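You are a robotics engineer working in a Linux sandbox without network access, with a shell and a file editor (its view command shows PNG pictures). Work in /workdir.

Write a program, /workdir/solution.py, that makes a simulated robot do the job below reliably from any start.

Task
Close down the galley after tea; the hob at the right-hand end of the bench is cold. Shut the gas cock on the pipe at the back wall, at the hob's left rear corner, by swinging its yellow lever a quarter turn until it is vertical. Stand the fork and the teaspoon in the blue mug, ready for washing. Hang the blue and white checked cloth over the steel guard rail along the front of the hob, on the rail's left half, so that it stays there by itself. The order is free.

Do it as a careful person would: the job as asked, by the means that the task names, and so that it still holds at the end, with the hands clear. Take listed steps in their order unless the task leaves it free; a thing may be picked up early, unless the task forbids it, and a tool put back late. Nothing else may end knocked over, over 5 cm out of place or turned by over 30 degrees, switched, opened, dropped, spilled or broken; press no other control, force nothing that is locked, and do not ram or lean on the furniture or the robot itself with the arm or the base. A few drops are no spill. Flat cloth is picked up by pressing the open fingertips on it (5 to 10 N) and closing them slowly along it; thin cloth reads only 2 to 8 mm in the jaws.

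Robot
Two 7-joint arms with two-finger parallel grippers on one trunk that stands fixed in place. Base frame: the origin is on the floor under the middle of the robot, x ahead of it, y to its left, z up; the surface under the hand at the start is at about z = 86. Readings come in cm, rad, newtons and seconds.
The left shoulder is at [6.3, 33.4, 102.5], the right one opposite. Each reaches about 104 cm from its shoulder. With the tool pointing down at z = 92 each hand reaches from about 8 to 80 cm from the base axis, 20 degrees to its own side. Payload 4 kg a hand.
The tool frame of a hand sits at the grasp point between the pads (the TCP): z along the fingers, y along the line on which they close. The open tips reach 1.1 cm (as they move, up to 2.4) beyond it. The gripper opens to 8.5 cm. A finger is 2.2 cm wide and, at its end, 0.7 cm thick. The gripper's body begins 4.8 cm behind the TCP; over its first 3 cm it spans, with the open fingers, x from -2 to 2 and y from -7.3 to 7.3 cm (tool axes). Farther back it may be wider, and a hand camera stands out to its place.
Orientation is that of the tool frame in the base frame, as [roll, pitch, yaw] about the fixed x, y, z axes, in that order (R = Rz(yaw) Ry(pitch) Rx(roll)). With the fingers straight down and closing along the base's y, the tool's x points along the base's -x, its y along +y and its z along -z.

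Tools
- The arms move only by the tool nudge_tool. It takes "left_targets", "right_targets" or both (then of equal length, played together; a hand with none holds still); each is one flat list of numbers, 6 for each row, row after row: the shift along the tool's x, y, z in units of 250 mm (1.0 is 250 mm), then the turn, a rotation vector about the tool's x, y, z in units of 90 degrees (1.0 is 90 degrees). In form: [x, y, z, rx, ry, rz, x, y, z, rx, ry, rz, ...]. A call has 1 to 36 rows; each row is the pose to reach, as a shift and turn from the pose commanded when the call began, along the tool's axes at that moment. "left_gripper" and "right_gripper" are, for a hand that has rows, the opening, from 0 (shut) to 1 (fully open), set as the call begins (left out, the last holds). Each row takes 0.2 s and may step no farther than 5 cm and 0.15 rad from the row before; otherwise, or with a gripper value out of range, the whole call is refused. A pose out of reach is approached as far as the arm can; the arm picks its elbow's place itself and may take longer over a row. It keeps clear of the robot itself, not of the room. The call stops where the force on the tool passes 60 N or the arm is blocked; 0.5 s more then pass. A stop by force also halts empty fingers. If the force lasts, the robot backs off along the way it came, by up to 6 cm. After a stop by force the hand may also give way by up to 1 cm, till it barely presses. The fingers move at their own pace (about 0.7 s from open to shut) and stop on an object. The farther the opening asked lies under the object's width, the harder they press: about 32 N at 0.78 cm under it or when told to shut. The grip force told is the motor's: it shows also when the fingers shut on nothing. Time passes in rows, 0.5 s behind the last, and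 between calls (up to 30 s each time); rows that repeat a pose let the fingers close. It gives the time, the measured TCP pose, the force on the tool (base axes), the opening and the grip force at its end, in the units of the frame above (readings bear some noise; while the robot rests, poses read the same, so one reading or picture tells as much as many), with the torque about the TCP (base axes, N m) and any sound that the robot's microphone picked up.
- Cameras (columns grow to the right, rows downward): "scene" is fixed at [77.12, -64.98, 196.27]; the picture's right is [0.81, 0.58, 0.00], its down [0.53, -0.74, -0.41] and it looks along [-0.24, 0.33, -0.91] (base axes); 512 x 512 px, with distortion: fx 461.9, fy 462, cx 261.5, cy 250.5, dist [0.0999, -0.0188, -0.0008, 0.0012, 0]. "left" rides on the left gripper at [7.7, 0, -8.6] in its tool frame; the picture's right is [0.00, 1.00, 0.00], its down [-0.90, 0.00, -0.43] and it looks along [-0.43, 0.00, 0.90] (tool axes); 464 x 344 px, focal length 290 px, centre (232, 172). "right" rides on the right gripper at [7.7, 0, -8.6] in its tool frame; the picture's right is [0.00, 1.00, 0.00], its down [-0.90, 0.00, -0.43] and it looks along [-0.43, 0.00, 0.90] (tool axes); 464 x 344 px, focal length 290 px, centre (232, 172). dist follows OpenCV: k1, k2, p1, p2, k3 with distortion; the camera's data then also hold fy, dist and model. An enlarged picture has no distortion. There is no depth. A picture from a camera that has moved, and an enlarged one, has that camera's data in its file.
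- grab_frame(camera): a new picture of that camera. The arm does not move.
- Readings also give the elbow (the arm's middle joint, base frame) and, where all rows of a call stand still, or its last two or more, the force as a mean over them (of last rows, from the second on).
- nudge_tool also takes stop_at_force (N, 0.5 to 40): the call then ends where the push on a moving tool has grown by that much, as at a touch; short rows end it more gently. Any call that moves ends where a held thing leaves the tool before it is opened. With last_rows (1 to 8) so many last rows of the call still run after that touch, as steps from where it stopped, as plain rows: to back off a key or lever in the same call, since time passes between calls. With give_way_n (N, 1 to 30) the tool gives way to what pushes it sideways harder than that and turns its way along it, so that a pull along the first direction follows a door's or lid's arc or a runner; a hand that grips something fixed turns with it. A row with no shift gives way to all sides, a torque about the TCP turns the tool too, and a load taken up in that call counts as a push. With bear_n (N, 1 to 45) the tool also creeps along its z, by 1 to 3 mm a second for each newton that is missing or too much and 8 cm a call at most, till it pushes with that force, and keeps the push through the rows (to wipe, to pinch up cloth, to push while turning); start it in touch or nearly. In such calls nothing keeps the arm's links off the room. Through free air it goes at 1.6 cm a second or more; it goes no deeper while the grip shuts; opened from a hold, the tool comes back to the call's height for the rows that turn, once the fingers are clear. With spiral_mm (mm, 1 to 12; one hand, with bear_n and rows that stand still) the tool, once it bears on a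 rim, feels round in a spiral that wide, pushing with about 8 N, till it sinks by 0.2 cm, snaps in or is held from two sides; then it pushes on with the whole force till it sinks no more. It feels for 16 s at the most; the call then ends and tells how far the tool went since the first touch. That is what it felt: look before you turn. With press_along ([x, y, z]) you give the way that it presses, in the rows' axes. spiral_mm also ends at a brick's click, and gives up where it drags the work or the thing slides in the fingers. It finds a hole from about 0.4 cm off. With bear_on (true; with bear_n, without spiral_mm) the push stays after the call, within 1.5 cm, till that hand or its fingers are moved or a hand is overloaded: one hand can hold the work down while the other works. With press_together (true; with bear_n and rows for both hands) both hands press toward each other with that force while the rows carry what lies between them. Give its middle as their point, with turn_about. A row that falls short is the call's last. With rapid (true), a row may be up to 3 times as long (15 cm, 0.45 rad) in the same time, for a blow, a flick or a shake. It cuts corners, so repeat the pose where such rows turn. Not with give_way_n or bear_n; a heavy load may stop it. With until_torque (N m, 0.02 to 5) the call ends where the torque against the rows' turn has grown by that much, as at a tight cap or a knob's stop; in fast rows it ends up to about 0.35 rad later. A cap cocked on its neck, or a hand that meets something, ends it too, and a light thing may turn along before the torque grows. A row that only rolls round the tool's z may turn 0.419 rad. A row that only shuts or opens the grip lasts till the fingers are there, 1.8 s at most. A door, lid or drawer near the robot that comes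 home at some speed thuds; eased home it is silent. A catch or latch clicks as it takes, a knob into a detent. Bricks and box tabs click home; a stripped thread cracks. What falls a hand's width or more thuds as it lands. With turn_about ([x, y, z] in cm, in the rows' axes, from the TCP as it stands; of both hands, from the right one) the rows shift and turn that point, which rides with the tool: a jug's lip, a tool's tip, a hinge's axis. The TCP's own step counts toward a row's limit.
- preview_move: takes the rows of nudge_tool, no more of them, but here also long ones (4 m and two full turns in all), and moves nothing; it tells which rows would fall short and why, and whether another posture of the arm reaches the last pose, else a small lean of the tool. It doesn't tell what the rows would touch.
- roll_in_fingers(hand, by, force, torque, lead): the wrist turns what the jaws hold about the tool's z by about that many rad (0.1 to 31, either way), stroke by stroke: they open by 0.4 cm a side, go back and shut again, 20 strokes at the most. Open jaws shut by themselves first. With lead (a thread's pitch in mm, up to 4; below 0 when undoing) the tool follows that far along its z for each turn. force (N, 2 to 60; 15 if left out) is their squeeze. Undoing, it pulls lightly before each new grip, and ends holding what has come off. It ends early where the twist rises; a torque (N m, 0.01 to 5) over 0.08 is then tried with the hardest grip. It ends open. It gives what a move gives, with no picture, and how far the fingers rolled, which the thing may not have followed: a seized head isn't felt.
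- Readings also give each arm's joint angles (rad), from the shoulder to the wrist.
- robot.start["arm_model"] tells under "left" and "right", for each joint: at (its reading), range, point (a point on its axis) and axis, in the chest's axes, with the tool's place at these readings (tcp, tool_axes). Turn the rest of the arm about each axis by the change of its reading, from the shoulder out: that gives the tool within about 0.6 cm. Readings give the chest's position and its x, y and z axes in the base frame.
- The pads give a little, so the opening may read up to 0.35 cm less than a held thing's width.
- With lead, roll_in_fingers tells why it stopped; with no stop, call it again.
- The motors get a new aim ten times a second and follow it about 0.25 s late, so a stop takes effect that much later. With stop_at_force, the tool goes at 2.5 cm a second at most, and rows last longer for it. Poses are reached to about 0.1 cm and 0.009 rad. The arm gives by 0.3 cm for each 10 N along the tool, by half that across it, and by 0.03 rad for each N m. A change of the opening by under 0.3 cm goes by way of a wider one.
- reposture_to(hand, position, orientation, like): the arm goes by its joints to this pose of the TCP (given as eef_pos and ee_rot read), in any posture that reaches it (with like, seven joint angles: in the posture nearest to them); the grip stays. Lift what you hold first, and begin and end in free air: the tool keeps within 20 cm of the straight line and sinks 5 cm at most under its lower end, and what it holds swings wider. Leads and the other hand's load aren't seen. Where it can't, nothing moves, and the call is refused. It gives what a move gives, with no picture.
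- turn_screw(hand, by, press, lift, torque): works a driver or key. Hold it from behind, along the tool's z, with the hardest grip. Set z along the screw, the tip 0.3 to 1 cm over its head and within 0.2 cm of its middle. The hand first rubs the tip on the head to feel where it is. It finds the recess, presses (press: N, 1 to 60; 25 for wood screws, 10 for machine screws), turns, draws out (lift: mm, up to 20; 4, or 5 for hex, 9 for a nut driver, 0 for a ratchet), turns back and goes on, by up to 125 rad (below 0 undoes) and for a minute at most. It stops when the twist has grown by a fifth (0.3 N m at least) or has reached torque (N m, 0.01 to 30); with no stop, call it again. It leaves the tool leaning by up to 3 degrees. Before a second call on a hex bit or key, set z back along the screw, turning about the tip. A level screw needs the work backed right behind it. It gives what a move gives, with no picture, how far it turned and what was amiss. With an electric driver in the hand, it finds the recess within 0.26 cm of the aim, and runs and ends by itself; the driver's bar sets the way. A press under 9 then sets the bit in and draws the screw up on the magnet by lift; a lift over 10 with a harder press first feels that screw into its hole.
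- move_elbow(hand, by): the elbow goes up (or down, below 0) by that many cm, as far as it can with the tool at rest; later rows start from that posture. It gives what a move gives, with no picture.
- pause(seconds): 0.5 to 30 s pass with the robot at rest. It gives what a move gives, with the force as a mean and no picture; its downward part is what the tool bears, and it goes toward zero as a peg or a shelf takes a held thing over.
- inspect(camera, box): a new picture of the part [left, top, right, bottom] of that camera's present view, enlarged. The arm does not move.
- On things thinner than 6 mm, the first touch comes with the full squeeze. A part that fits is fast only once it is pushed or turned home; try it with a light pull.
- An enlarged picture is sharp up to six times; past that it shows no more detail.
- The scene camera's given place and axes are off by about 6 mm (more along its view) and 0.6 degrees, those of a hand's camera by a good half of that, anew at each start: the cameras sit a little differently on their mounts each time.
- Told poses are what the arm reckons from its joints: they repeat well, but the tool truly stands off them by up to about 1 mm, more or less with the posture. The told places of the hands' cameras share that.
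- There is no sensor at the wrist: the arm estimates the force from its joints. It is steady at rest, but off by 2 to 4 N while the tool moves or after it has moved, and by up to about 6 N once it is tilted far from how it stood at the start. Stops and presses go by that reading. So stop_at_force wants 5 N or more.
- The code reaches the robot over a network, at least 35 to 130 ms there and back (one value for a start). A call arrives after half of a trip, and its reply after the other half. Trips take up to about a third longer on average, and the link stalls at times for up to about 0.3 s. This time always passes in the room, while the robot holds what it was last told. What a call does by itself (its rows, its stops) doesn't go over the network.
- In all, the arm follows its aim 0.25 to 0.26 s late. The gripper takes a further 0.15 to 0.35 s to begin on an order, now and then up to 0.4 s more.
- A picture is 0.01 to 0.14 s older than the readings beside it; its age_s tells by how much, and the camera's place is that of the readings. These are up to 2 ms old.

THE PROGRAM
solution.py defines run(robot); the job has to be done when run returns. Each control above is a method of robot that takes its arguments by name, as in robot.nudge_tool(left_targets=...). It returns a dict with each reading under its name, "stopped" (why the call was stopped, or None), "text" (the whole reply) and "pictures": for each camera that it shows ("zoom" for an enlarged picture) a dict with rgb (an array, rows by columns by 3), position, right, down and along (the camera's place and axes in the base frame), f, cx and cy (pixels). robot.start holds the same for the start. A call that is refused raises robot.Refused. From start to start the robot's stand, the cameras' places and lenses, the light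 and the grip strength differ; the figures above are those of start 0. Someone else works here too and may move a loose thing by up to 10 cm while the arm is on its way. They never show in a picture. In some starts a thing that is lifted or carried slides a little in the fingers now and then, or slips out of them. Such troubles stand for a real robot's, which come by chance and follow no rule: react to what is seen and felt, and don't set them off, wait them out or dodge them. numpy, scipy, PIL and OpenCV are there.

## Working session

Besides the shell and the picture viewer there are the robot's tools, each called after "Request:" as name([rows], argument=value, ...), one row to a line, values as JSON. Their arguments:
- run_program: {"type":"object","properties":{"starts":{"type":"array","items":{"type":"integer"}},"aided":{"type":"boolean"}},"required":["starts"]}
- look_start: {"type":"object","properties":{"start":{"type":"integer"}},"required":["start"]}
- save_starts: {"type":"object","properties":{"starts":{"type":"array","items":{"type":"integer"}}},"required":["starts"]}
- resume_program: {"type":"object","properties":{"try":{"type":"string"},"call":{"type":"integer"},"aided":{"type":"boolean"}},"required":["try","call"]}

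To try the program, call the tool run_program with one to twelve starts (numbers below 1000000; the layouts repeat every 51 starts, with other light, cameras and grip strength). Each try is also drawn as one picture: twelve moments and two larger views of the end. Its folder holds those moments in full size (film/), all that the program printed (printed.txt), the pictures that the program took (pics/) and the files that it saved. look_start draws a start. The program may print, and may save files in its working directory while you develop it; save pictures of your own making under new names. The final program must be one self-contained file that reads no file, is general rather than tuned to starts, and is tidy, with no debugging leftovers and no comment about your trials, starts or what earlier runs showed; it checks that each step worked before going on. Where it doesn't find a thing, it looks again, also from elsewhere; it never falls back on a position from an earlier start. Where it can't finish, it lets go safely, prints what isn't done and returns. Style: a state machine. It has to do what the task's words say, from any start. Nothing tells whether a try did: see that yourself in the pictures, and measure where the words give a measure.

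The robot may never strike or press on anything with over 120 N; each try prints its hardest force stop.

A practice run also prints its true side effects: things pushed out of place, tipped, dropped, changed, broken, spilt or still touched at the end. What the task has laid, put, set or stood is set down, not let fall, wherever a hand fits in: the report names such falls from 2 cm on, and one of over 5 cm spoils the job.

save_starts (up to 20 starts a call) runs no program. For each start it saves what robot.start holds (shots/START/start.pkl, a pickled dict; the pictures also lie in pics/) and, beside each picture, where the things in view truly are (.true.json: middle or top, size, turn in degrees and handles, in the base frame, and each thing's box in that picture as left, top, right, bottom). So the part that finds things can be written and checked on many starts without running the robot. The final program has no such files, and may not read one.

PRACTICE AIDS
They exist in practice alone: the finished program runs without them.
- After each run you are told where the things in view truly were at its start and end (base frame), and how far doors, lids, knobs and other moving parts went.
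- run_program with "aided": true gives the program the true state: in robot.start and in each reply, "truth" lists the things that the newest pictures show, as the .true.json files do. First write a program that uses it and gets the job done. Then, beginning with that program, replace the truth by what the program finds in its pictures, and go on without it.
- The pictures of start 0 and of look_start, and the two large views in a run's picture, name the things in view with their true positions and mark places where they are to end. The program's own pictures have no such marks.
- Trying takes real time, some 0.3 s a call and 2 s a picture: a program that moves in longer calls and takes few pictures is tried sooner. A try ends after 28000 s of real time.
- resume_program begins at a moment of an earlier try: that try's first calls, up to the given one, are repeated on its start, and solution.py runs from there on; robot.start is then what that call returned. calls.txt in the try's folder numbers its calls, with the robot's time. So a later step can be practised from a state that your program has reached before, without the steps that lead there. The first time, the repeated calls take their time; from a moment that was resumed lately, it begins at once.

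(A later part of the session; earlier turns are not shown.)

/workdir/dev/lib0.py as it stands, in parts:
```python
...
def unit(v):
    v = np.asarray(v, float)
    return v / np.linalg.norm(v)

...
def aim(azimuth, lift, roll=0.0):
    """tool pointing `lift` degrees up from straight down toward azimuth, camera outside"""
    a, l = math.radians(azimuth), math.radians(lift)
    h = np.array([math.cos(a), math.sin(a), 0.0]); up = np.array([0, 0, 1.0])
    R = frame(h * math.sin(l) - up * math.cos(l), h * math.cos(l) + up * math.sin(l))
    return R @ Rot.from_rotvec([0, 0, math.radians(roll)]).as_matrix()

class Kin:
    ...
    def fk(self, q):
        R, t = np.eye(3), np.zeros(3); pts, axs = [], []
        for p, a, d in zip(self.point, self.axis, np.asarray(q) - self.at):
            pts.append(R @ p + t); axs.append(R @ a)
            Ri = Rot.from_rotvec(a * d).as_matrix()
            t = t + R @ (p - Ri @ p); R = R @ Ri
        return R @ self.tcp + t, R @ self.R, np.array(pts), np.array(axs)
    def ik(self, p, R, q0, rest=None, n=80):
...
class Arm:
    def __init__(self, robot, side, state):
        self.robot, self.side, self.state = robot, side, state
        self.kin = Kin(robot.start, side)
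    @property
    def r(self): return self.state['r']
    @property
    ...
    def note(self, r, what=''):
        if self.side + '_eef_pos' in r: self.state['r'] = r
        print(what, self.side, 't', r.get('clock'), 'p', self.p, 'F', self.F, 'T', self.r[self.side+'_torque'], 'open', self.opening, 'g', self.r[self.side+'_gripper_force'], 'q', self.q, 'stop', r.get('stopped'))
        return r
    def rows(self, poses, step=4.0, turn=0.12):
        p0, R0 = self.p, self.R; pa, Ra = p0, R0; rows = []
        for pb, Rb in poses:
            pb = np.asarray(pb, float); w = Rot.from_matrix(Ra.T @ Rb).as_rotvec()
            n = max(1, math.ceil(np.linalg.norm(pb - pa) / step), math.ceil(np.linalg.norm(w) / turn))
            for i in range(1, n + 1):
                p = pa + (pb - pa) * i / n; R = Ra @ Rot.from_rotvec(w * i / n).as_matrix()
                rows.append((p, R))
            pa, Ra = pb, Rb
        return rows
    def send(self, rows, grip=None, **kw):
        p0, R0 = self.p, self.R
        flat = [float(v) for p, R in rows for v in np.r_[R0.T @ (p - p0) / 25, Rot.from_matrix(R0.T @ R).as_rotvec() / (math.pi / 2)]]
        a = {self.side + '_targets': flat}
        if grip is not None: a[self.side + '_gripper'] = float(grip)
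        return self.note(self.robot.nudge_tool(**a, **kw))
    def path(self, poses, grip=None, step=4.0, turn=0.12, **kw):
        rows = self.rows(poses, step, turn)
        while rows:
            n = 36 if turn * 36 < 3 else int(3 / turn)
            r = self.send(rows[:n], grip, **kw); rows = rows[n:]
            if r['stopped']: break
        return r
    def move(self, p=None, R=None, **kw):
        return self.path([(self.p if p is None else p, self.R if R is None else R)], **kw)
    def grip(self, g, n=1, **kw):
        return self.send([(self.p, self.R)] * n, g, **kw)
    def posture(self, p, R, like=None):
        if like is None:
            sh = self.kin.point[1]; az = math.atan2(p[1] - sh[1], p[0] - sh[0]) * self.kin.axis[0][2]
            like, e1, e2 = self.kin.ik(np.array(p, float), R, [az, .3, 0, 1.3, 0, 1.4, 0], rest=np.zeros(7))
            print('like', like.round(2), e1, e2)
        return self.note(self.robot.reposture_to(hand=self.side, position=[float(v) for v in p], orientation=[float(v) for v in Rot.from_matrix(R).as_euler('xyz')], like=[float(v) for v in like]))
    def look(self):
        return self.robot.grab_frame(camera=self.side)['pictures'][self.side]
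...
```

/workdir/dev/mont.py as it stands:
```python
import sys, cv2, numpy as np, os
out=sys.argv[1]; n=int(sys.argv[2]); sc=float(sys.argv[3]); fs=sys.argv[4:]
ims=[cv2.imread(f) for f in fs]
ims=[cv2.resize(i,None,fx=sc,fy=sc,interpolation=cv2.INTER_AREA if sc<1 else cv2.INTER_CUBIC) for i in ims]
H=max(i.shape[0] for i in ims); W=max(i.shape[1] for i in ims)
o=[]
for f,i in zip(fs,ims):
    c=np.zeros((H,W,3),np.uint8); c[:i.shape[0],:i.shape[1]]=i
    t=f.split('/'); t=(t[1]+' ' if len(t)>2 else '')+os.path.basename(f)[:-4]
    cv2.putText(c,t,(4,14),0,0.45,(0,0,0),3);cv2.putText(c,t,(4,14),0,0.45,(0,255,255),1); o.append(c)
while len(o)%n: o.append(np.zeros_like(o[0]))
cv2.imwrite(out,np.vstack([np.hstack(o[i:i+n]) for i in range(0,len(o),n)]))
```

View /workdir/dev/m.png

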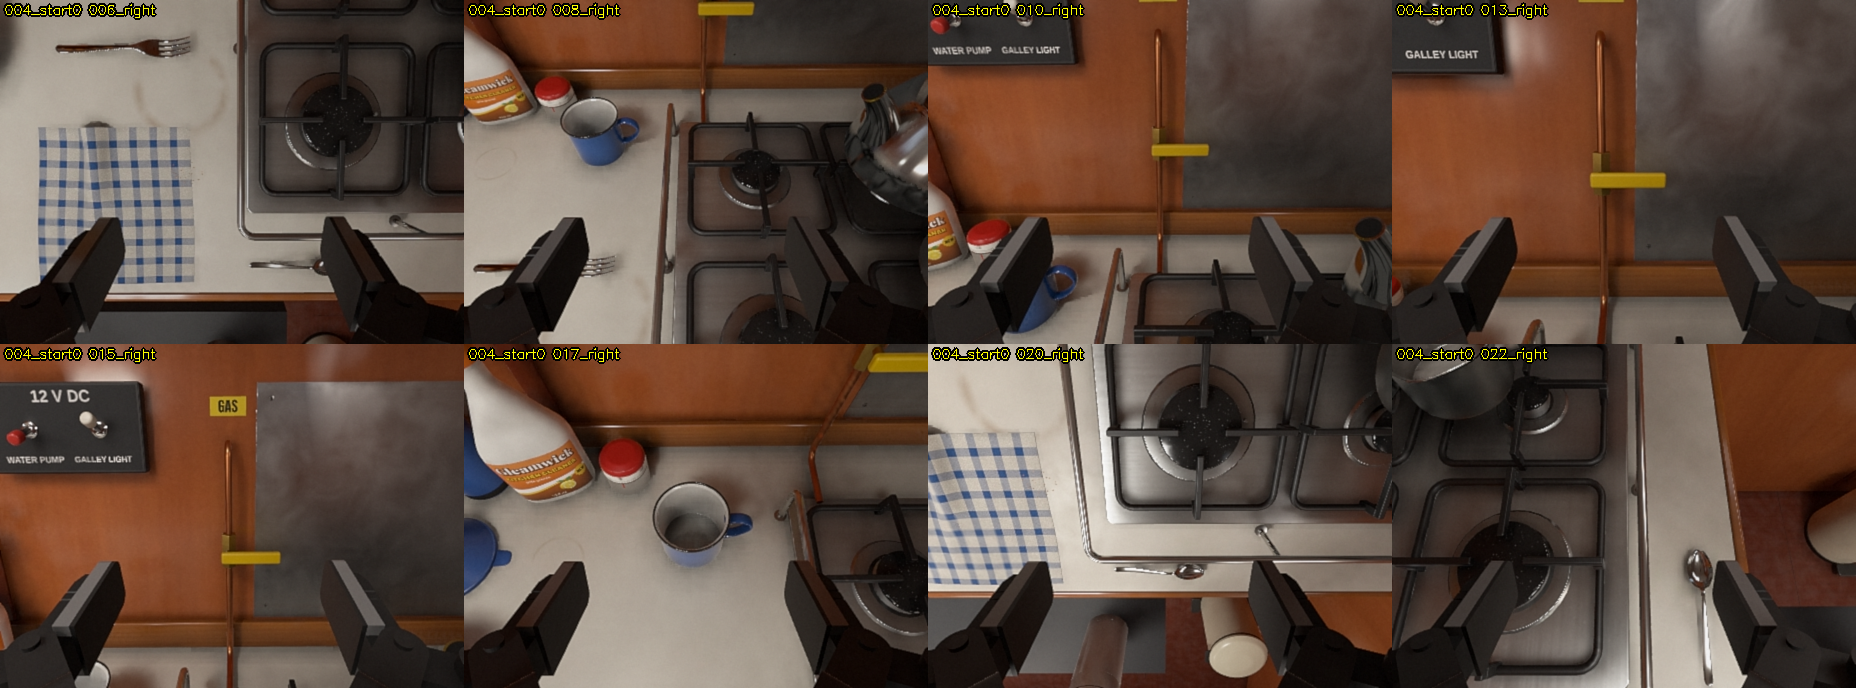

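View /workdir/dev/m2.png

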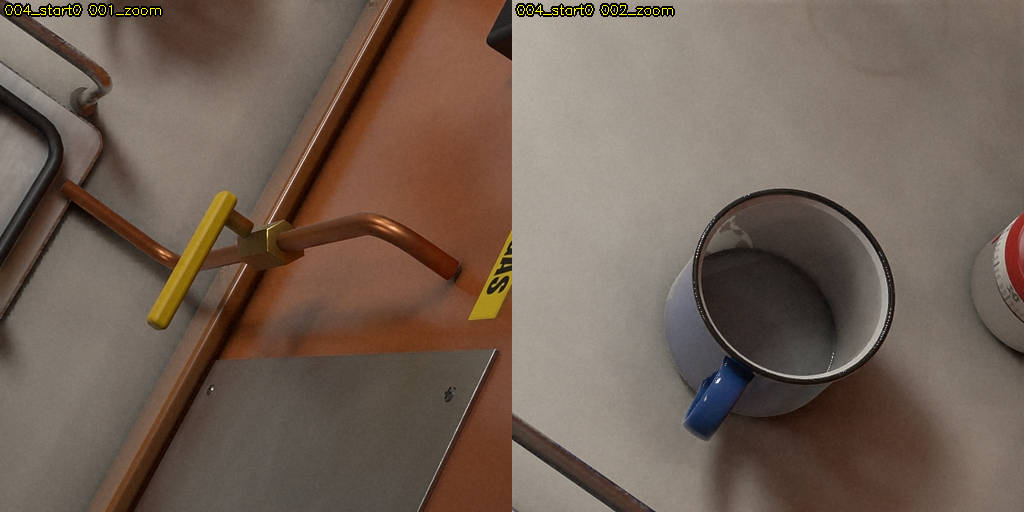

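```bash
cd /workdir; cat > dev/geo.py <<'E'
import json, cv2, numpy as np
np.set_printoptions(precision=2, suppress=True, linewidth=200)
def load(f):
    d=json.load(open(f+'.json')); d={k:(np.array(v) if isinstance(v,list) else v) for k,v in d.items()}
    d['rgb']=cv2.imread(f+'.png')[:,:,::-1].copy(); return d
def ray(c,u,v):
    d=c['along']+c['right']*(u-c['cx'])/c['f']+c['down']*(v-c['cy'])/c['f']; return d/np.linalg.norm(d)
def proj(c,P):
    d=np.asarray(P,float)-c['position']; z=d@c['along']
    return np.stack([c['cx']+c['f']*(d@c['right'])/z,c['cy']+c['f']*(d@c['down'])/z],-1)
def tri(obs):
    A=np.zeros((3,3)); b=np.zeros(3)
    for c,u,v in obs:
        d=ray(c,u,v); M=np.eye(3)-np.outer(d,d); A+=M; b+=M@c['position']
    return np.linalg.solve(A,b)
def onz(c,u,v,z,ax=2):
    d=ray(c,u,v); return c['position']+d*(z-c['position'][ax])/d[ax]
def ortho(c,z,x0,x1,y0,y1,s=10):
    xs=np.arange(x1,x0,-1/s); ys=np.arange(y1,y0,-1/s)
    X,Y=np.meshgrid(xs,ys,indexing='ij'); uv=proj(c,np.stack([X,Y,np.full_like(X,z)],-1)).astype(np.float32)
    return cv2.remap(c['rgb'],uv[...,0],uv[...,1],cv2.INTER_LINEAR)
E
python3 - <<'E'
import sys; sys.path.insert(0,'dev')
from geo import *
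P='runs/004_start0/pics/'
c={k:load(P+k) for k in ['006_right','008_right','010_right','013_right','015_right','017_right','020_right','022_right','001_zoom','002_zoom','000_right']}
# lever
import scipy.ndimage as nd
for k in ['008_right','010_right','013_right','015_right']:
    im=c[k]['rgb'].astype(int); m=(im[...,1]>0.65*im[...,0])&(im[...,2]<0.35*im[...,1])&(im[...,0]>70)
    l,n=nd.label(m)
    for i,s in enumerate(nd.find_objects(l)):
        if (l[s]==i+1).sum()>150: print(k,s, onz(c[k],s[1].start-.5,s[0].start-.5,94,0),onz(c[k],s[1].stop-.5,s[0].stop-.5,94,0))
print('mug rim',tri([(c['008_right'],589-464,117),(c['017_right'],689-464,516-344),(c['002_zoom'],793-512,286)]))
ctr=tri([(c['008_right'],589-464,117),(c['017_right'],689-464,516-344)]); print(ctr)
print(onz(c['017_right'],652-464,515-344,ctr[2]),onz(c['017_right'],727-464,515-344,ctr[2]),onz(c['017_right'],753-464,523-344,ctr[2]-2))
print('rail corner',tri([(c['006_right'],243,232),(c['020_right'],1088-928,554-344)]))
print('post foot',onz(c['006_right'],396,221,86),onz(c['020_right'],1261-928,531-344,86), 'post top',tri([(c['006_right'],435,234),(c['020_right'],1281-928,557-344)]))
print('hob corner',onz(c['006_right'],248,213,86.5),onz(c['020_right'],1105-928,522-344,86.5))
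print('bench edge',onz(c['006_right'],248,293,86),onz(c['020_right'],1105-928,592-344,86))
print('support',tri([(c['006_right'],261,190),(c['020_right'],1120-928,501-344)]))
print('pipe top',tri([(c['013_right'],1599-1392,33),(c['010_right'],1158-928,30),(c['015_right'],228,441-344)]))
print('panel corner',tri([(c['013_right'],1500-1392,73),(c['010_right'],1077-928,65),(c['015_right'],148,471-344)]))
print('red lid',tri([(c['008_right'],553-464,88),(c['017_right'],622-464,455-344)]))
print('kettle spout',tri([(c['008_right'],874-464,92),(c['010_right'],1372-928,229)]))
for z in (93,94,95,96):
  print(z,[onz(c[k],u,v,z)[:2] for k,u,v in [('006_right',300,237),('020_right',220,214),('022_right',247,200),('000_right',100,131)]])
E
```

```text
008_right (slice(0, 17, None), slice(234, 290, None)) [ 94.   -40.51 106.21] [ 94.   -48.68 103.86]
010_right (slice(143, 160, None), slice(223, 281, None)) [ 94.   -40.53 106.33] [ 94.   -48.63 103.79]
013_right (slice(155, 190, None), slice(198, 274, None)) [ 94.   -40.72 107.92] [ 94.  -48.6 104.2]
015_right (slice(52, 73, None), slice(211, 246, None)) [ 94.   -39.67 125.58] [ 94.   -43.71 123.29]
015_right (slice(206, 222, None), slice(221, 281, None)) [ 94.   -40.59 106.62] [ 94.   -48.63 104.29]
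mug rim [ 85.33 -23.52  91.69]
[ 84.41 -23.39  93.09]
[ 84.49 -19.06  93.09] [ 84.46 -27.72  93.09] [ 84.3  -31.06  91.09]
rail corner [ 38.63 -36.4   94.12]
post foot [ 37.79 -59.81  86.  ] [ 37.46 -59.83  86.  ] post top [ 38.64 -59.33  94.86]
hob corner [ 39.13 -37.49  86.5 ] [ 39.21 -37.12  86.5 ]
bench edge [ 26.46 -37.59  86.  ] [ 26.19 -35.96  86.  ]
support [ 42.54 -39.43  86.57]
pipe top [ 99.88 -41.54 120.29]
panel corner [100.09 -30.07 116.03]
red lid [ 95.1  -13.75  90.1 ]
kettle spout [ 75.45 -58.84 105.66]
93 [array([ 37.59, -43.72]), array([ 37.38, -43.49]), array([ 38.54, -51.24]), array([ 37.4 , -48.71])]
94 [array([ 37.91, -43.48]), array([ 38.04, -43.55]), array([ 38.59, -50.99]), array([ 37.09, -48.24])]
95 [array([ 38.24, -43.23]), array([ 38.7, -43.6]), array([ 38.65, -50.73]), array([ 36.78, -47.76])]
96 [array([ 38.56, -42.99]), array([ 39.36, -43.65]), array([ 38.71, -50.47]), array([ 36.46, -47.29])]
```

```bash
cd /workdir
cat > dev/exp2.py <<'E'
def zoom(robot, P, half, cam='scene'):
    c=robot.start['pictures']['scene']; d=np.array(P,float)-c['position']; z=d@c['along']
    u=c['cx']+c['f']*(d@c['right'])/z; v=c['cy']+c['f']*(d@c['down'])/z; h=c['f']*half/z
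    return robot.inspect(camera='scene', box=[int(max(0,u-h)),int(max(0,v-h)),int(min(512,u+h)),int(min(512,v+h))])
def lookat(cam_pos, target, up=(0,0,1)):
    a=unit(np.array(target,float)-cam_pos); r=unit(np.cross(a,up)); d=np.cross(a,r)
    A=np.column_stack([r,d,a]); B=np.column_stack([[0,1,0],unit([-.902,0,-.431]),unit([-.431,0,.902])])
    R=A@B.T
    return np.array(cam_pos,float)-R@[7.7,0,-8.6], R
def run(robot):
    st={'r':robot.start}
    R=Arm(robot,'right',st); L=Arm(robot,'left',st)
    L.move([35,35,120])
    R.posture([55,-25,105],aim(0,0))
    L.posture(*lookat([55,22,118],[55,-25,113]))
    L.look()
    R.grip(0); L.look()
    R.move(R=aim(90,0)); L.look()
    R.grip(0.35); L.look()
    R.grip(1); L.look()
    R.move([55,-25,115],aim(0,0))
    R.move([40,-18,98],aim(0,40)); R.look(); robot.inspect(camera='right',box=[100,0,364,170])
    R.move([40,-25,112],aim(0,20))
    R.posture([72,-44,112],aim(-9,90)); R.grip(0); R.look()
    R.move([88,-47.5,102.3]); R.look()
    R.move([93.4,-47.5,102.3],stop_at_force=8); R.look(); zoom(robot,[90,-45,105],15)
    for a in range(0,95,10):
        t=math.radians(a); 
        u=np.array([0,-math.cos(t),math.sin(t)]); n=np.array([0,math.sin(t),math.cos(t)])
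        clear=0.8+1.1*math.cos(t)+0.7*math.sin(t)
        R.move(np.array([93.4,-42,105])+5.5*u-clear*n,stop_at_force=25)
        if a%30==0: R.look()
    R.move(R.p+[0,.4,0],stop_at_force=25)
    R.move(R.p+[0,-1.2,0]); R.move(R.p+[-15,0,0]); R.look()
E
cat dev/lib0.py dev/exp2.py > solution.py
python3 - <<'E'
import sys; sys.path.insert(0,'dev')
from geo import *
c=load('runs/004_start0/pics/000_scene')
def und(u,v):
    K=np.array([[c['f'],0,c['cx']],[0,c['fy'],c['cy']],[0,0,1]]); p=cv2.undistortPoints(np.array([[[u,v]]],float),K,c['dist'].astype(float),P=K)[0,0]; return p
for uv in [(201,258),(47,430),(378,380),(80,383)]: print(onz(c,*und(*uv),94.5))
print(onz(c,*und(80,383),100))
E
```

```text
[ 39.8  -37.95  94.5 ]
[ 38.55 -85.04  94.5 ]
[ 88.03 -37.9   94.5 ]
[ 37.28 -74.97  94.5 ]
[ 39.43 -74.43 100.  ]
```

Request:
run_program(starts=[0])

```text
start 0: the program crashed; ended at 13 s after 3 calls; force stops 0; side effects: none; picture: runs/005_start0/film.png
truly, at the start (base frame, cm): gas cock middle [94.4, -44.7, 105.0], turned to 90.0 degrees (shut 0.0, open 90.0); fork middle [63.0, -20.0, 87.1], turned -90.0 degrees; mug blue top [84.0, -24.0, 86.4], turned -90.0 degrees; teaspoon middle [31.0, -45.0, 86.7], turned -90.0 degrees; dish cloth middle [40.0, -17.9, 86.2], its own corners [[28.4, -5.9, 86.3], [28.2, -29.6, 86.1], [51.9, -29.3, 86.1], [51.9, -7.0, 86.1]], 97% lying open; cereal bowl middle [62.0, 3.5, 89.4], turned -90.0 degrees; kitchen scale tare button middle [54.4, 21.5, 87.9], slid to -0.0 (shut 0.0, open 0.2)
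truly, at the end (base frame, cm): gas cock middle [94.4, -44.7, 105.0], turned to 90.0 degrees (shut 0.0, open 90.0); fork middle [63.0, -20.0, 87.1], turned -90.0 degrees; mug blue top [84.0, -24.0, 86.4], turned -90.0 degrees; teaspoon middle [31.0, -45.0, 86.7], turned -90.0 degrees; dish cloth middle [40.0, -17.9, 86.2], its own corners [[28.4, -5.9, 86.3], [28.2, -29.6, 86.1], [51.9, -29.3, 86.1], [51.9, -7.0, 86.1]], 97% lying open; measuring jug middle [43.0, 38.5, 93.2], turned -90.0 degrees; enamel mug middle [84.0, -25.5, 90.0], turned -90.0 degrees; cereal bowl middle [62.0, 3.5, 89.4], turned -90.0 degrees; lid middle [40.0, 63.0, 91.9], turned -90.0 degrees; kitchen scale tare button middle [54.4, 21.5, 87.9], slid to -0.0 (shut 0.0, open 0.2); food box middle [40.0, 63.0, 89.0], turned -90.0 degrees; dial middle [94.0, -14.5, 90.8], turned to 0.0 degrees (shut 0.0, open 355.0); kitchen scale middle [63.0, 27.0, 86.9], turned -90.0 degrees; kitchen timer middle [94.0, -14.5, 87.7], turned -90.0 degrees; spray bottle trigger middle [91.7, -0.6, 108.5], turned to -0.0 degrees (shut 0.0, open 20.0); spray bottle middle [93.0, -4.0, 99.5], turned -70.0 degrees
truly, parts that move: gas cock turns from 0 (shut) to 90 (open) degrees: 90 at the start, 90 to 90 on the way, 90 at the end; kitchen scale tare button slides from 0 (shut) to 2 (open) mm: -0 at the start, -0 to -0 on the way, -0 at the end; dial turns from 0 (shut) to 355 (open) degrees: 0 at the start, 0 to 0 on the way, 0 at the end; spray bottle trigger turns from 0 (shut) to 20 (open) degrees: -0 at the start, -0 to -0 on the way, -0 at the end
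 left t 4.7 p [ 34.97  34.91 120.  ] F [ 0.1 -0.2 -1.2] T [-0.05, 0.09, 0.02] open 8.51 g 0.1 q [ 1.13 -0.14  1.02  1.43  0.12  1.78  3.06] stop None
like [ 0.16  0.46 -0.    1.25 -0.    1.43 -0.16] 3.2561158711216654e-14 2.414393366486358e-16
 right t 13.3 p [ 54.94 -25.02 104.99] F [-1.2 -0.3 -0.1] T [-0.05, -0.1, -0.13] open 8.51 g 0.1 q [ 0.15  0.46 -0.02  1.25  0.01  1.44 -0.17] stop None
like [-0.28  0.89 -0.2   1.68 -1.55  1.81  2.52] 3.7303493627405266e-14 3.7806192668170805e-16
Traceback (most recent call last):
  File "solution.py", line 120, in run
    L.posture(*lookat([55,22,118],[55,-25,113]))
    ~~~~~~~~~^^^^^^^^^^^^^^^^^^^^^^^^^^^^^^^^^^^
  File "solution.py", line 102, in posture
    return self.note(self.robot.reposture_to(hand=self.side, position=[float(v) for v in p], orientation=[float(v) for v in Rot.from_matrix(R).as_euler('xyz')], like=[float(v) for v in like]))
                     ~~~~~~~~~~~~~~~~~~~~~~~^^^^^^^^^^^^^^^^^^^^^^^^^^^^^^^^^^^^^^^^^^^^^^^^^^^^^^^^^^^^^^^^^^^^^^^^^^^^^^^^^^^^^^^^^^^^^^^^^^^^^^^^^^^^^^^^^^^^^^^^^^^^^^^^^^^^^^^^^^^^^^^^^^^
Refused: it found no way there; nothing moved
```

```bash
cd /workdir; sed -i 's/L.move(\[35,35,120\])/L.move([42,15,120])/; s/L.posture(\*lookat(\[55,22,118\],\[55,-25,113\]))/L.move(*lookat([55,12,116],[55,-25,115],up=(0,0,-1)))/; s/    R.grip(1); L.look()/    R.grip(1); L.look(); L.move([42,15,120],aim(180,0))/' dev/exp2.py; cat dev/lib0.py dev/exp2.py > solution.py
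```

```text
(no output)
```

Request:
run_program(starts=[0])

```text
start 0: the program ran to its end; ended at 65 s after 44 calls; force stops 0; side effects: none; picture: runs/006_start0/film.png
truly, at the start (base frame, cm): gas cock middle [94.4, -44.7, 105.0], turned to 90.0 degrees (shut 0.0, open 90.0); fork middle [63.0, -20.0, 87.1], turned -90.0 degrees; mug blue top [84.0, -24.0, 86.4], turned -90.0 degrees; teaspoon middle [31.0, -45.0, 86.7], turned -90.0 degrees; dish cloth middle [40.0, -17.9, 86.2], its own corners [[28.4, -5.9, 86.3], [28.2, -29.6, 86.1], [51.9, -29.3, 86.1], [51.9, -7.0, 86.1]], 97% lying open; cereal bowl middle [62.0, 3.5, 89.4], turned -90.0 degrees; kitchen scale tare button middle [54.4, 21.5, 87.9], slid to -0.0 (shut 0.0, open 0.2)
truly, at the end (base frame, cm): gas cock middle [94.4, -42.0, 107.7], turned to -0.0 degrees (shut 0.0, open 90.0); fork middle [63.0, -20.0, 87.1], turned -90.0 degrees; mug blue top [84.0, -24.0, 86.4], turned -90.0 degrees; teaspoon middle [31.0, -45.0, 86.7], turned -90.0 degrees; dish cloth middle [40.0, -17.9, 86.2], its own corners [[28.4, -5.9, 86.3], [28.2, -29.6, 86.1], [51.9, -29.3, 86.1], [51.9, -7.0, 86.1]], 97% lying open; galley light switch middle [96.4, -24.7, 122.8], turned to 0.0 degrees (shut 0.0, open 40.0); enamel mug middle [84.0, -25.5, 90.0], turned -90.0 degrees; kettle lid middle [77.5, -73.2, 104.5], turned -90.0 degrees; stove kettle middle [77.5, -71.5, 102.0], turned -90.0 degrees; kitchen scale tare button middle [54.4, 21.5, 87.9], slid to -0.0 (shut 0.0, open 0.2); water pump switch middle [96.4, -15.3, 121.2], turned to 40.0 degrees (shut 0.0, open 40.0); measuring jug middle [43.0, 38.6, 93.2], turned -90.0 degrees; cereal bowl middle [62.0, 3.5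, 89.4], turned -90.0 degrees; dial middle [94.0, -14.5, 90.8], turned to 0.0 degrees (shut 0.0, open 355.0); milk pan middle [52.5, -73.2, 95.7], turned -180.0 degrees; kitchen timer middle [94.0, -14.5, 87.7], turned -90.0 degrees
truly, parts that move: gas cock turns from 0 (shut) to 90 (open) degrees: 90 at the start, -0 to 90 on the way, -0 at the end; kitchen scale tare button slides from 0 (shut) to 2 (open) mm: -0 at the start, -0 to -0 on the way, -0 at the end; dial turns from 0 (shut) to 355 (open) degrees: 0 at the start, 0 to 0 on the way, 0 at the end; spray bottle trigger turns from 0 (shut) to 20 (open) degrees: -0 at the start, -0 to -0 on the way, -0 at the end; galley light switch turns from 0 (shut) to 40 (open) degrees: 0 at the start, 0 to 0 on the way, 0 at the end; water pump switch turns from 0 (shut) to 40 (open) degrees: 40 at the start, 40 to 40 on the way, 40 at the end
0.16  0.5   0.02  2.12  0.03 -1.05 -0.03] stop None
 right t 46.5 p [ 72.   -44.   111.97] F [-2.5 -3.6 -4.7] T [-0.2, -0.8, 0.58] open 0.0 g 25.8 q [-0.16  0.5   0.02  2.12  0.03 -1.05 -0.03] stop None
 right t 48.3 p [ 88.   -47.65 102.38] F [-1.4 -4.5 -3.9] T [-0.21, -0.68, 0.69] open 0.0 g 26.0 q [-0.17  0.93  0.03  1.58  0.05 -0.94 -0.06] stop None
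 right t 51.1 p [ 93.33 -47.45 102.19] F [-2.1 -3.9 -4.3] T [-0.21, -0.74, 0.6] open 0.0 g 26.2 q [-0.15  1.01  0.04  1.36  0.02 -0.8  -0.05] stop None
 right t 52.1 p [ 93.46 -47.53 103.12] F [-2.6 -4.9 -4.8] T [-0.18, -0.62, 0.74] open 0.0 g 26.2 q [-0.15  1.    0.04  1.35  0.03 -0.78 -0.05] stop None
 right t 53.1 p [ 93.36 -47.73 104.07] F [-0.8 -3.2 -5.8] T [-0.17, -0.72, 0.51] open 0.0 g 25.5 q [-0.16  0.98  0.04  1.36  0.03 -0.76 -0.05] stop None
 right t 54.0 p [ 93.44 -47.89 104.8 ] F [-3.8 -3.5 -6.6] T [-0.27, -0.67, 0.59] open 0.0 g 25.6 q [-0.16  0.97  0.04  1.35  0.04 -0.74 -0.06] stop None
 right t 55.0 p [ 93.37 -47.82 105.96] F [-2.1 -4.  -7.1] T [-0.26, -0.72, 0.62] open 0.0 g 25.9 q [-0.16  0.95  0.04  1.35  0.04 -0.73 -0.06] stop None
 right t 56.1 p [ 93.4  -47.52 107.05] F [-2.  -6.  -6.1] T [-0.16, -0.66, 0.89] open 0.0 g 25.8 q [-0.15  0.93  0.04  1.35  0.03 -0.71 -0.05] stop None
 right t 57.8 p [ 93.46 -47.08 107.83] F [-2.2 -5.2 -4.8] T [-0.16, -0.75, 0.87] open 0.0 g 25.7 q [-0.15  0.92  0.04  1.35  0.02 -0.69 -0.05] stop None
 right t 58.8 p [ 93.35 -46.41 108.84] F [-2.  -5.5 -6.8] T [-0.2, -0.88, 0.76] open 0.0 g 26.2 q [-0.13  0.9   0.04  1.35  0.01 -0.68 -0.04] stop None
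 right t 60.0 p [ 93.39 -45.63 109.47] F [-3.7 -3.6 -5.1] T [-0.12, -0.78, 0.6] open 0.0 g 25.9 q [-0.12  0.89  0.04  1.35 -0.01 -0.67 -0.02] stop None
 right t 61.0 p [ 93.44 -44.67 110.11] F [-3.3 -6.2 -4.6] T [-0.15, -0.74, 0.9] open 0.0 g 25.6 q [-0.09  0.88  0.05  1.35 -0.04 -0.65 -0.01] stop None
 right t 62.1 p [ 93.4  -43.99 110.29] F [ -2.5 -10.1  -4.8] T [-0.04, -0.57, 0.83] open 0.0 g 25.6 q [-0.07  0.87  0.07  1.36 -0.08 -0.65  0.01] stop None
 right t 62.9 p [ 93.39 -43.98 110.29] F [ -0.1 -12.6  -6.1] T [-0.09, -0.77, 0.69] open 0.0 g 25.9 q [-0.07  0.87  0.07  1.36 -0.09 -0.65  0.02] stop None
 right t 63.8 p [ 93.42 -44.28 110.56] F [-2.8 -4.2 -4.3] T [-0.15, -0.75, 0.76] open 0.0 g 25.8 q [-0.09  0.87  0.06  1.35 -0.05 -0.65 -0.  ] stop None
 right t 65.2 p [ 78.39 -44.18 110.42] F [-0.4 -3.7 -3.8] T [-0.14, -0.63, 0.57] open 0.0 g 26.0 q [-0.13  0.63  0.04  1.92  0.01 -0.97 -0.03] stop None
```

```bash
cd /workdir; ls runs/006_start0/pics/*.png | xargs -n1 basename | tr '\n' ' '; python3 dev/mont.py dev/m.png 4 1 $(ls runs/006_start0/pics/*.png | grep -v 000_ | head -12); grep ' left t' runs/006_start0/printed.txt | cut -c1-200
```

```text
000_left.png 000_right.png 000_scene.png 006_left.png 008_left.png 011_left.png 013_left.png 015_left.png 021_right.png 022_zoom.png 027_right.png 029_right.png 032_right.png 033_zoom.png 035_right.png 039_right.png 044_right.png 048_right.png 053_right.png  left t 2.1 p [ 42.01  14.89 119.99] F [-0.2  1.9  0.7] T [-0.17, -0.1, 0.15] open 8.51 g 0.1 q [ 0.46  0.23 -0.01  1.1   0.    1.81  2.68] stop None
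 left t 16.2 p [ 53.21   2.8  119.17] F [-1.   3.6  0. ] T [-0.2, 0.07, -0.06] open 8.51 g 0.1 q [-0.05  1.48 -2.83  1.43  1.63  1.85  3.06] stop None
 left t 28.5 p [ 42.06  14.97 119.87] F [0.9 0.5 1. ] T [-0.1, 0.11, 0.11] open 8.51 g 0.0 q [-0.26  0.56 -1.52  1.07  0.61  1.96  2.15] stop None
```

View /workdir/dev/m.png

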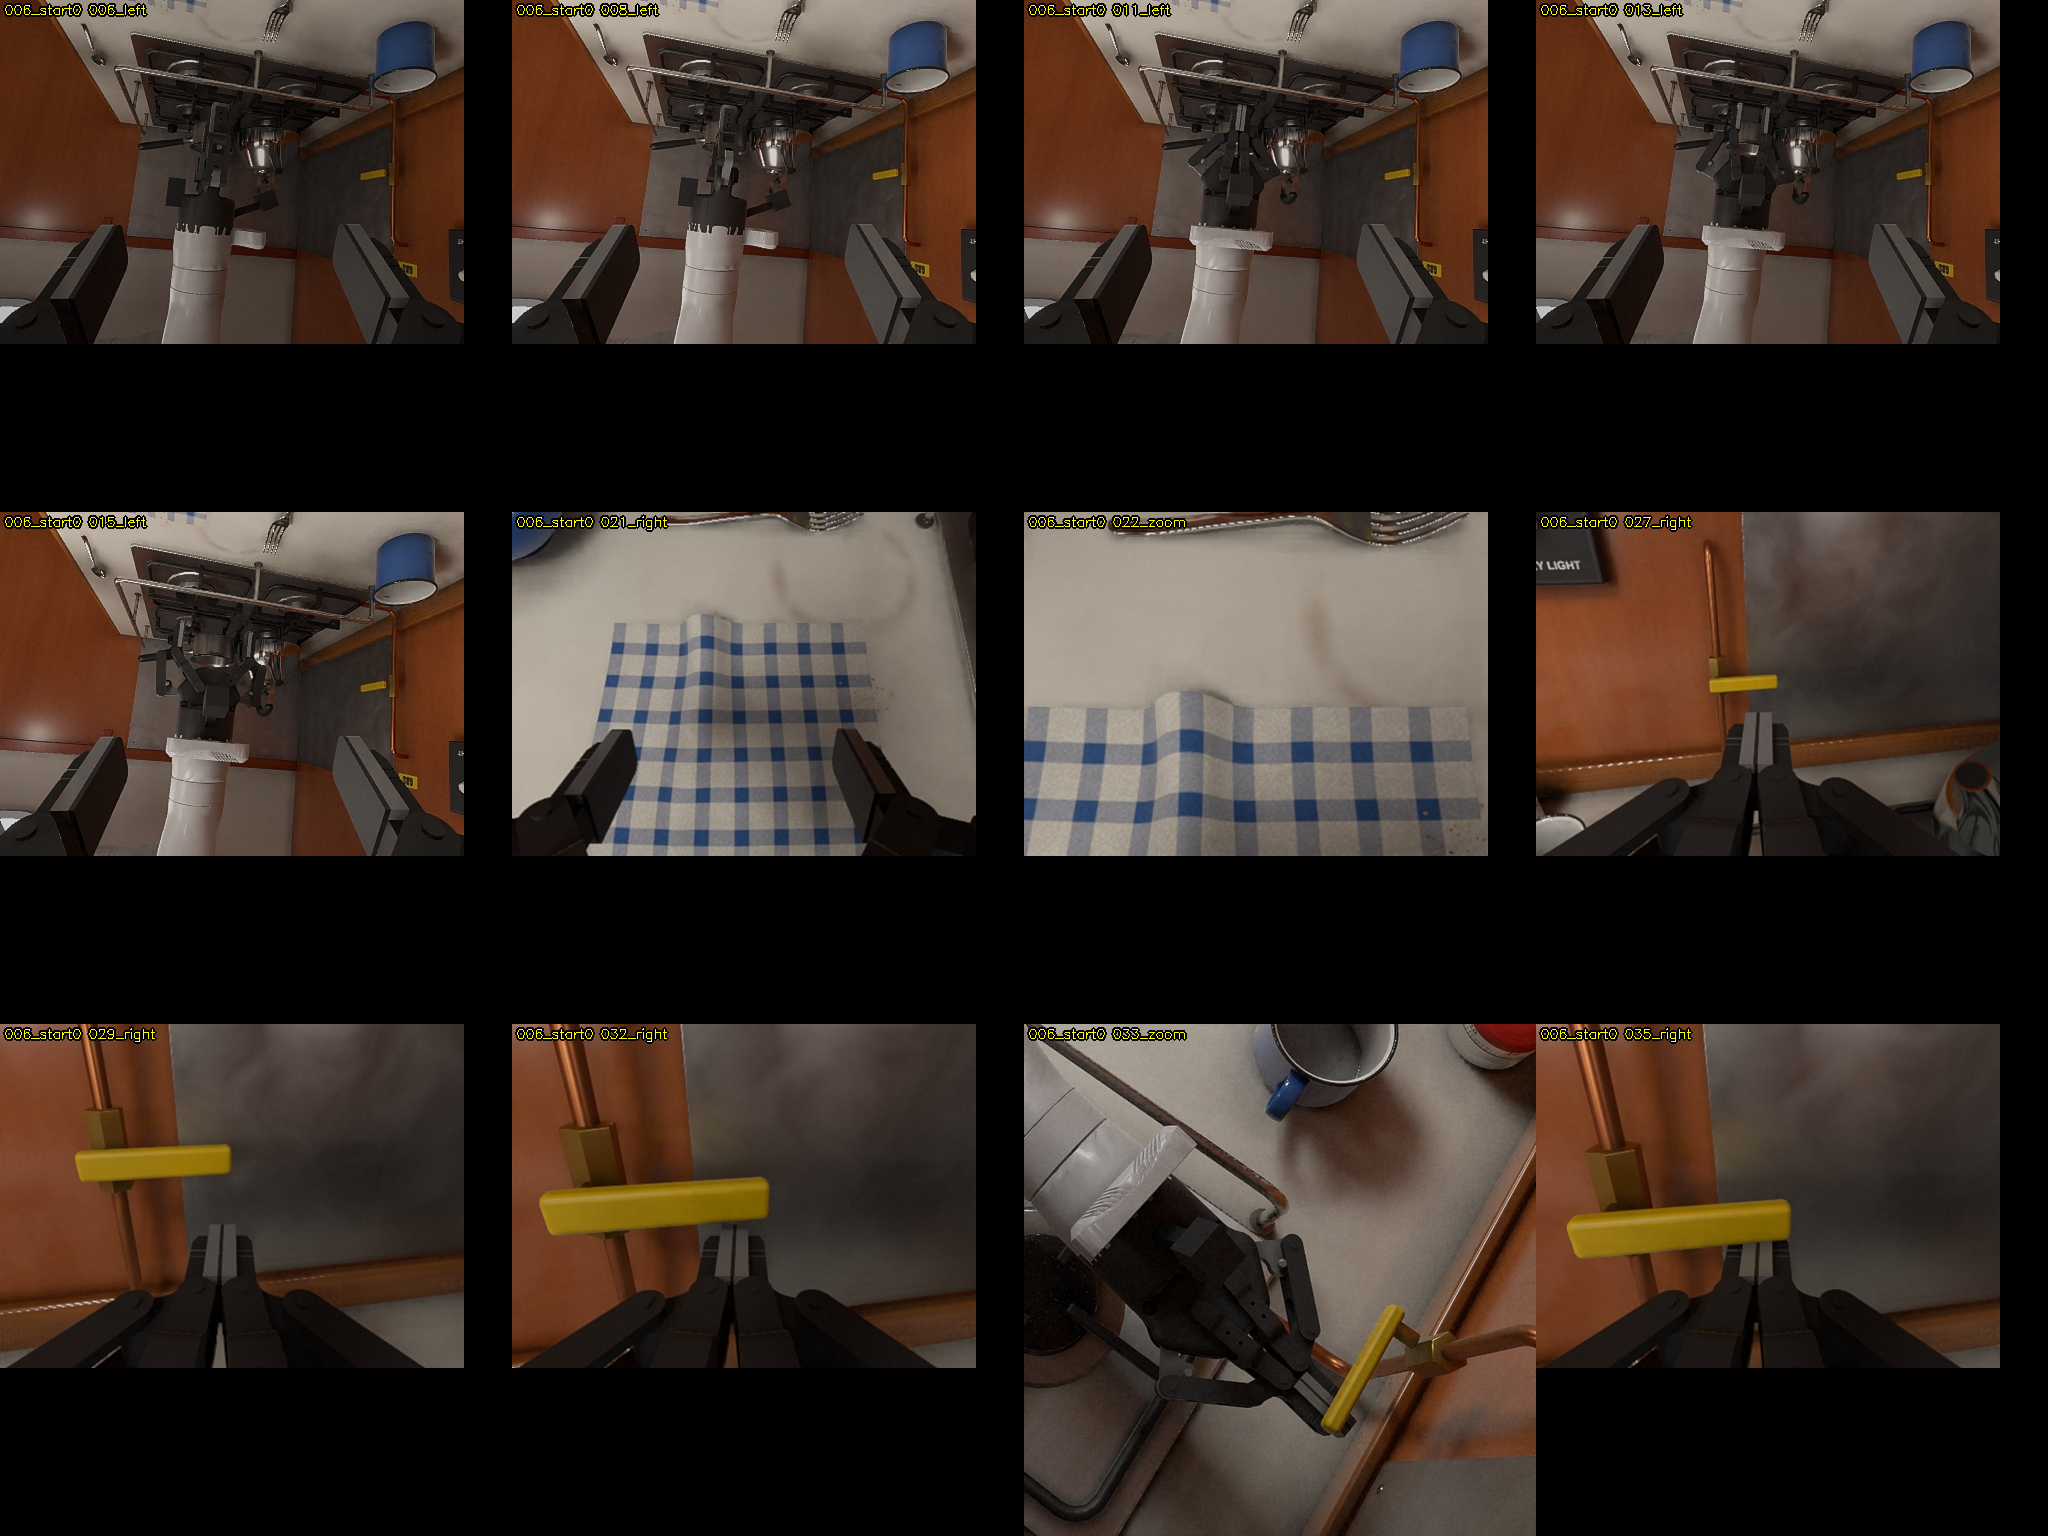

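```bash
cd /workdir
python3 - <<'E'
s=open('/workdir/dev/lib0.py').read()
s=s.replace("""        self.kin = Kin(robot.start, side)
""","""        self.kin = Kin(robot.start, side)
        self.cp, self.cR = self.p, self.R
""")
s=s.replace("p0, R0 = self.p, self.R; pa, Ra = p0, R0; rows = []","p0, R0 = self.cp, self.cR; pa, Ra = p0, R0; rows = []")
s=s.replace("""        p0, R0 = self.p, self.R
        flat""","""        p0, R0 = self.cp, self.cR
        flat""")
s=s.replace("        return self.note(self.robot.nudge_tool(**a, **kw))","""        r = self.note(self.robot.nudge_tool(**a, **kw), 'want %s' % rows[-1][0].round(2))
        if r['stopped'] or 'bear_n' in kw or np.linalg.norm(self.p - rows[-1][0]) > 1.0:
            print('   TEXT', [l for l in r['text'].split('\\n') if not l.startswith(('left_','right_','chest','clock'))])
            self.cp, self.cR = self.p, self.R
        else: self.cp, self.cR = rows[-1]
        return r""")
s=s.replace("return self.path([(self.p if p is None else p, self.R if R is None else R)], **kw)","return self.path([(self.cp if p is None else p, self.cR if R is None else R)], **kw)")
s=s.replace("return self.send([(self.p, self.R)] * n, g, **kw)","return self.send([(self.cp, self.cR)] * n, g, **kw)")
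s=s.replace("        return self.note(self.robot.reposture_to(","        self.cp, self.cR = np.array(p, float), R\n        return self.note(self.robot.reposture_to(")
s+='''
def zoom(robot, P, half, cam='scene'):
    c=robot.start['pictures']['scene']; d=np.array(P,float)-c['position']; z=d@c['along']
    u=c['cx']+c['f']*(d@c['right'])/z; v=c['cy']+c['f']*(d@c['down'])/z; h=c['f']*half/z
    return robot.inspect(camera='scene', box=[int(max(0,u-h)),int(max(0,v-h)),int(min(512,u+h)),int(min(512,v+h))])
def lookat(cam_pos, target, up=(0,0,1)):
    a=unit(np.array(target,float)-cam_pos); r=unit(np.cross(a,up)); d=np.cross(a,r)
    A=np.column_stack([r,d,a]); B=np.column_stack([[0,1,0],unit([-.902,0,-.431]),unit([-.431,0,.902])])
    R=A@B.T
    return np.array(cam_pos,float)-R@[7.7,0,-8.6], R
'''
open('/workdir/dev/lib0.py','w').write(s)
E
python3 - <<'E'
import pickle,sys
sys.path.insert(0,'/workdir/dev')
from lib0 import *
st=pickle.load(open('/workdir/shots/0/start.pkl','rb'))
k=Kin(st,'left')
for mug in ([84,-24],[84,-14],[74,-24],[80,-4]):
  for off in ([-14,24,24],[-10,26,26]):
    m=np.array(mug+[94.]); p,R=lookat(m+off,m+[0,0,3])
    for seed in ([0,.5,0,1.3,1.2,1.2,-1.2],[0,.5,0,1.3,-1.2,1.2,1.2],[0,.5,0,1.3,1.5,-1.2,-1.0]):
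        q,e1,e2=k.ik(p,R,seed,rest=np.zeros(7)); pts=k.fk(q)[2]
        print(mug,p,q,round(e1,2),'elbow',pts[3],'wrist',pts[5])
k=Kin(st,'right')
for p,R in [([85,-23,98],aim(30,58)),([85,-23,108],aim(30,58)),([85,-13,98],aim(30,58)),([85,-13,98],aim(40,58)),([63,-14,88.3],aim(90,0)),([31,-40,88.3],aim(90,0)),([60,-20,110],aim(60,30))]:
    q,e1,e2=k.ik(np.array(p,float),R,[0,.3,0,1.3,0,1.4,0],rest=np.zeros(7))
    pts=k.fk(q)[2]
    print(p,q,round(e1,2),round(e2,3),'elbow',pts[3],'wrist',pts[5])
E
```

```text
[84, -24] [ 73.47  -5.95 108.73] [ 0.3   0.74  0.11  1.46  1.21 -0.9  -0.92] 0.0 elbow [ 33.3  25.1 133.5] wrist [ 58.2   20.25 114.94]
[84, -24] [ 73.47  -5.95 108.73] [ 0.14  0.75 -0.17  1.46 -1.85  0.76  2.29] 0.0 elbow [ 34.44  29.56 133.29] wrist [ 58.18  20.24 114.92]
[84, -24] [ 73.47  -5.95 108.73] [ 0.3   0.74  0.11  1.46  1.21 -0.9  -0.92] 0.0 elbow [ 33.29  25.09 133.5 ] wrist [ 58.2   20.25 114.94]
[84, -24] [ 76.33  -4.05 110.45] [ 0.27  0.85  0.25  1.14  1.46 -1.13 -1.24] 0.0 elbow [ 36.63  25.13 130.22] wrist [ 65.56  23.98 117.96]
[84, -24] [ 76.33  -4.05 110.45] [ 0.01  0.87 -0.29  1.13 -1.34  0.87  1.88] 0.0 elbow [ 37.94  33.15 129.86] wrist [ 65.54  23.98 117.92]
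[84, -24] [ 76.33  -4.05 110.45] [ 0.27  0.85  0.25  1.14  1.46 -1.13 -1.24] 0.0 elbow [ 36.63  25.13 130.22] wrist [ 65.56  23.98 117.96]
[84, -14] [ 73.47   4.05 108.73] [ 0.13  0.71  0.14  1.52  1.32 -1.06 -0.93] 0.0 elbow [ 33.4   29.91 134.26] wrist [ 58.2   30.25 114.94]
[84, -14] [ 73.47   4.05 108.73] [-0.06  0.73 -0.19  1.52 -1.71  0.89  2.26] 0.0 elbow [ 33.74  35.3  134.03] wrist [ 58.18  30.24 114.91]
[84, -14] [ 73.47   4.05 108.73] [ 0.13  0.71  0.14  1.52  1.32 -1.06 -0.93] 0.0 elbow [ 33.4   29.91 134.26] wrist [ 58.2   30.25 114.94]
[84, -14] [ 76.33   5.95 110.45] [ 0.11  0.83  0.26  1.18  1.51 -1.28 -1.21] 0.0 elbow [ 37.07  30.14 130.7 ] wrist [ 65.56  33.98 117.96]
[84, -14] [ 76.33   5.95 110.45] [-0.15  0.85 -0.27  1.17 -1.31  1.03  1.91] 0.0 elbow [ 37.01  38.17 130.44] wrist [ 65.54  33.98 117.92]
[84, -14] [ 76.33   5.95 110.45] [ 0.11  0.83  0.26  1.18  1.51 -1.28 -1.21] 0.0 elbow [ 37.07  30.14 130.7 ] wrist [ 65.56  33.98 117.96]
[74, -24] [ 63.47  -5.95 108.73] [-0.44  1.22 -1.55  1.8   2.44  0.31 -1.24] 0.0 elbow [ 41.14  50.79 117.34] wrist [ 48.2   20.25 114.95]
[74, -24] [ 63.47  -5.95 108.73] [ 0.27  0.57 -0.03  1.82 -2.1   0.87  2.51] 0.0 elbow [ 27.98  27.43 137.91] wrist [ 48.18  20.24 114.92]
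[74, -24] [ 63.47  -5.95 108.73] [ 0.3   0.57  0.02  1.82  1.05 -0.89 -0.65] 0.0 elbow [ 27.78  26.77 137.93] wrist [ 48.21  20.25 114.94]
[74, -24] [ 66.33  -4.05 110.45] [ 0.26  0.63  0.14  1.57  1.41 -1.06 -0.99] 0.0 elbow [ 30.24  27.02 136.34] wrist [ 55.56  23.98 117.95]
[74, -24] [ 66.33  -4.05 110.45] [ 0.07  0.64 -0.18  1.56 -1.63  0.9   2.18] 0.0 elbow [ 31.17  31.82 136.17] wrist [ 55.54  23.98 117.92]
[74, -24] [ 66.33  -4.05 110.45] [ 0.26  0.63  0.14  1.57  1.41 -1.06 -0.99] 0.0 elbow [ 30.24  27.02 136.34] wrist [ 55.56  23.98 117.95]
[80, -4] [ 69.47  14.05 108.73] [-0.06  0.65  0.13  1.66  1.43 -1.23 -0.86] 0.0 elbow [ 31.38  35.19 135.96] wrist [ 54.2   40.25 114.94]
[80, -4] [ 69.47  14.05 108.73] [-0.26  0.66 -0.17  1.65 -1.62  1.07  2.3 ] 0.0 elbow [ 30.69  40.06 135.81] wrist [ 54.18  40.24 114.92]
[80, -4] [ 69.47  14.05 108.73] [-0.06  0.65  0.13  1.66  1.43 -1.23 -0.86] 0.0 elbow [ 31.38  35.19 135.96] wrist [ 54.2   40.25 114.94]
[80, -4] [ 72.33  15.95 110.45] [-0.07  0.76  0.25  1.31  1.58 -1.43 -1.1 ] 0.0 elbow [ 35.14  35.47 132.72] wrist [ 61.56  43.98 117.96]
[80, -4] [ 72.33  15.95 110.45] [-0.32  0.78 -0.23  1.3  -1.3   1.2   2.01] 0.0 elbow [ 33.75  42.74 132.57] wrist [ 61.54  43.98 117.92]
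[80, -4] [ 72.33  15.95 110.45] [-0.07  0.76  0.25  1.31  1.58 -1.43 -1.1 ] 0.0 elbow [ 35.14  35.47 132.72] wrist [ 61.56  43.98 117.96]
[85, -23, 98] [-0.38  0.9  -0.63  1.34 -0.61  0.18  1.25] 0.0 0.0 elbow [ 36.1  -45.69 128.99] wrist [ 62.26 -36.13 114.39]
[85, -23, 108] [-0.2   0.71 -0.28  1.22 -0.78  0.46  1.16] 0.0 0.0 elbow [ 32.62 -39.04 134.49] wrist [ 62.26 -36.13 124.39]
[85, -13, 98] [-0.17  0.89 -0.57  1.33 -0.22  0.07  0.75] 0.0 0.0 elbow [ 37.82 -39.12 129.31] wrist [ 62.27 -26.14 114.39]
[85, -13, 98] [-0.16  0.9  -0.42  1.23 -0.89  0.35  1.46] 0.0 0.0 elbow [ 38.34 -38.68 128.77] wrist [ 64.89 -29.88 114.38]
[63, -14, 88.3] [ 0.32  0.83 -0.    1.13 -0.    1.19  1.25] 0.0 0.0 elbow [ 35.52 -23.8  131.  ] wrist [ 63.   -14.02 119.25]
[31, -40, 88.3] [-0.28  0.16  0.    2.32  0.    0.66  1.85] 0.0 0.0 elbow [ 12.2  -35.33 144.02] wrist [ 31.   -40.02 119.25]
[60, -20, 110] [-0.05  0.37 -0.06  1.36 -0.46  1.18  1.17] 0.0 0.0 elbow [ 21.2  -34.33 141.68] wrist [ 52.26 -33.42 136.79]
```

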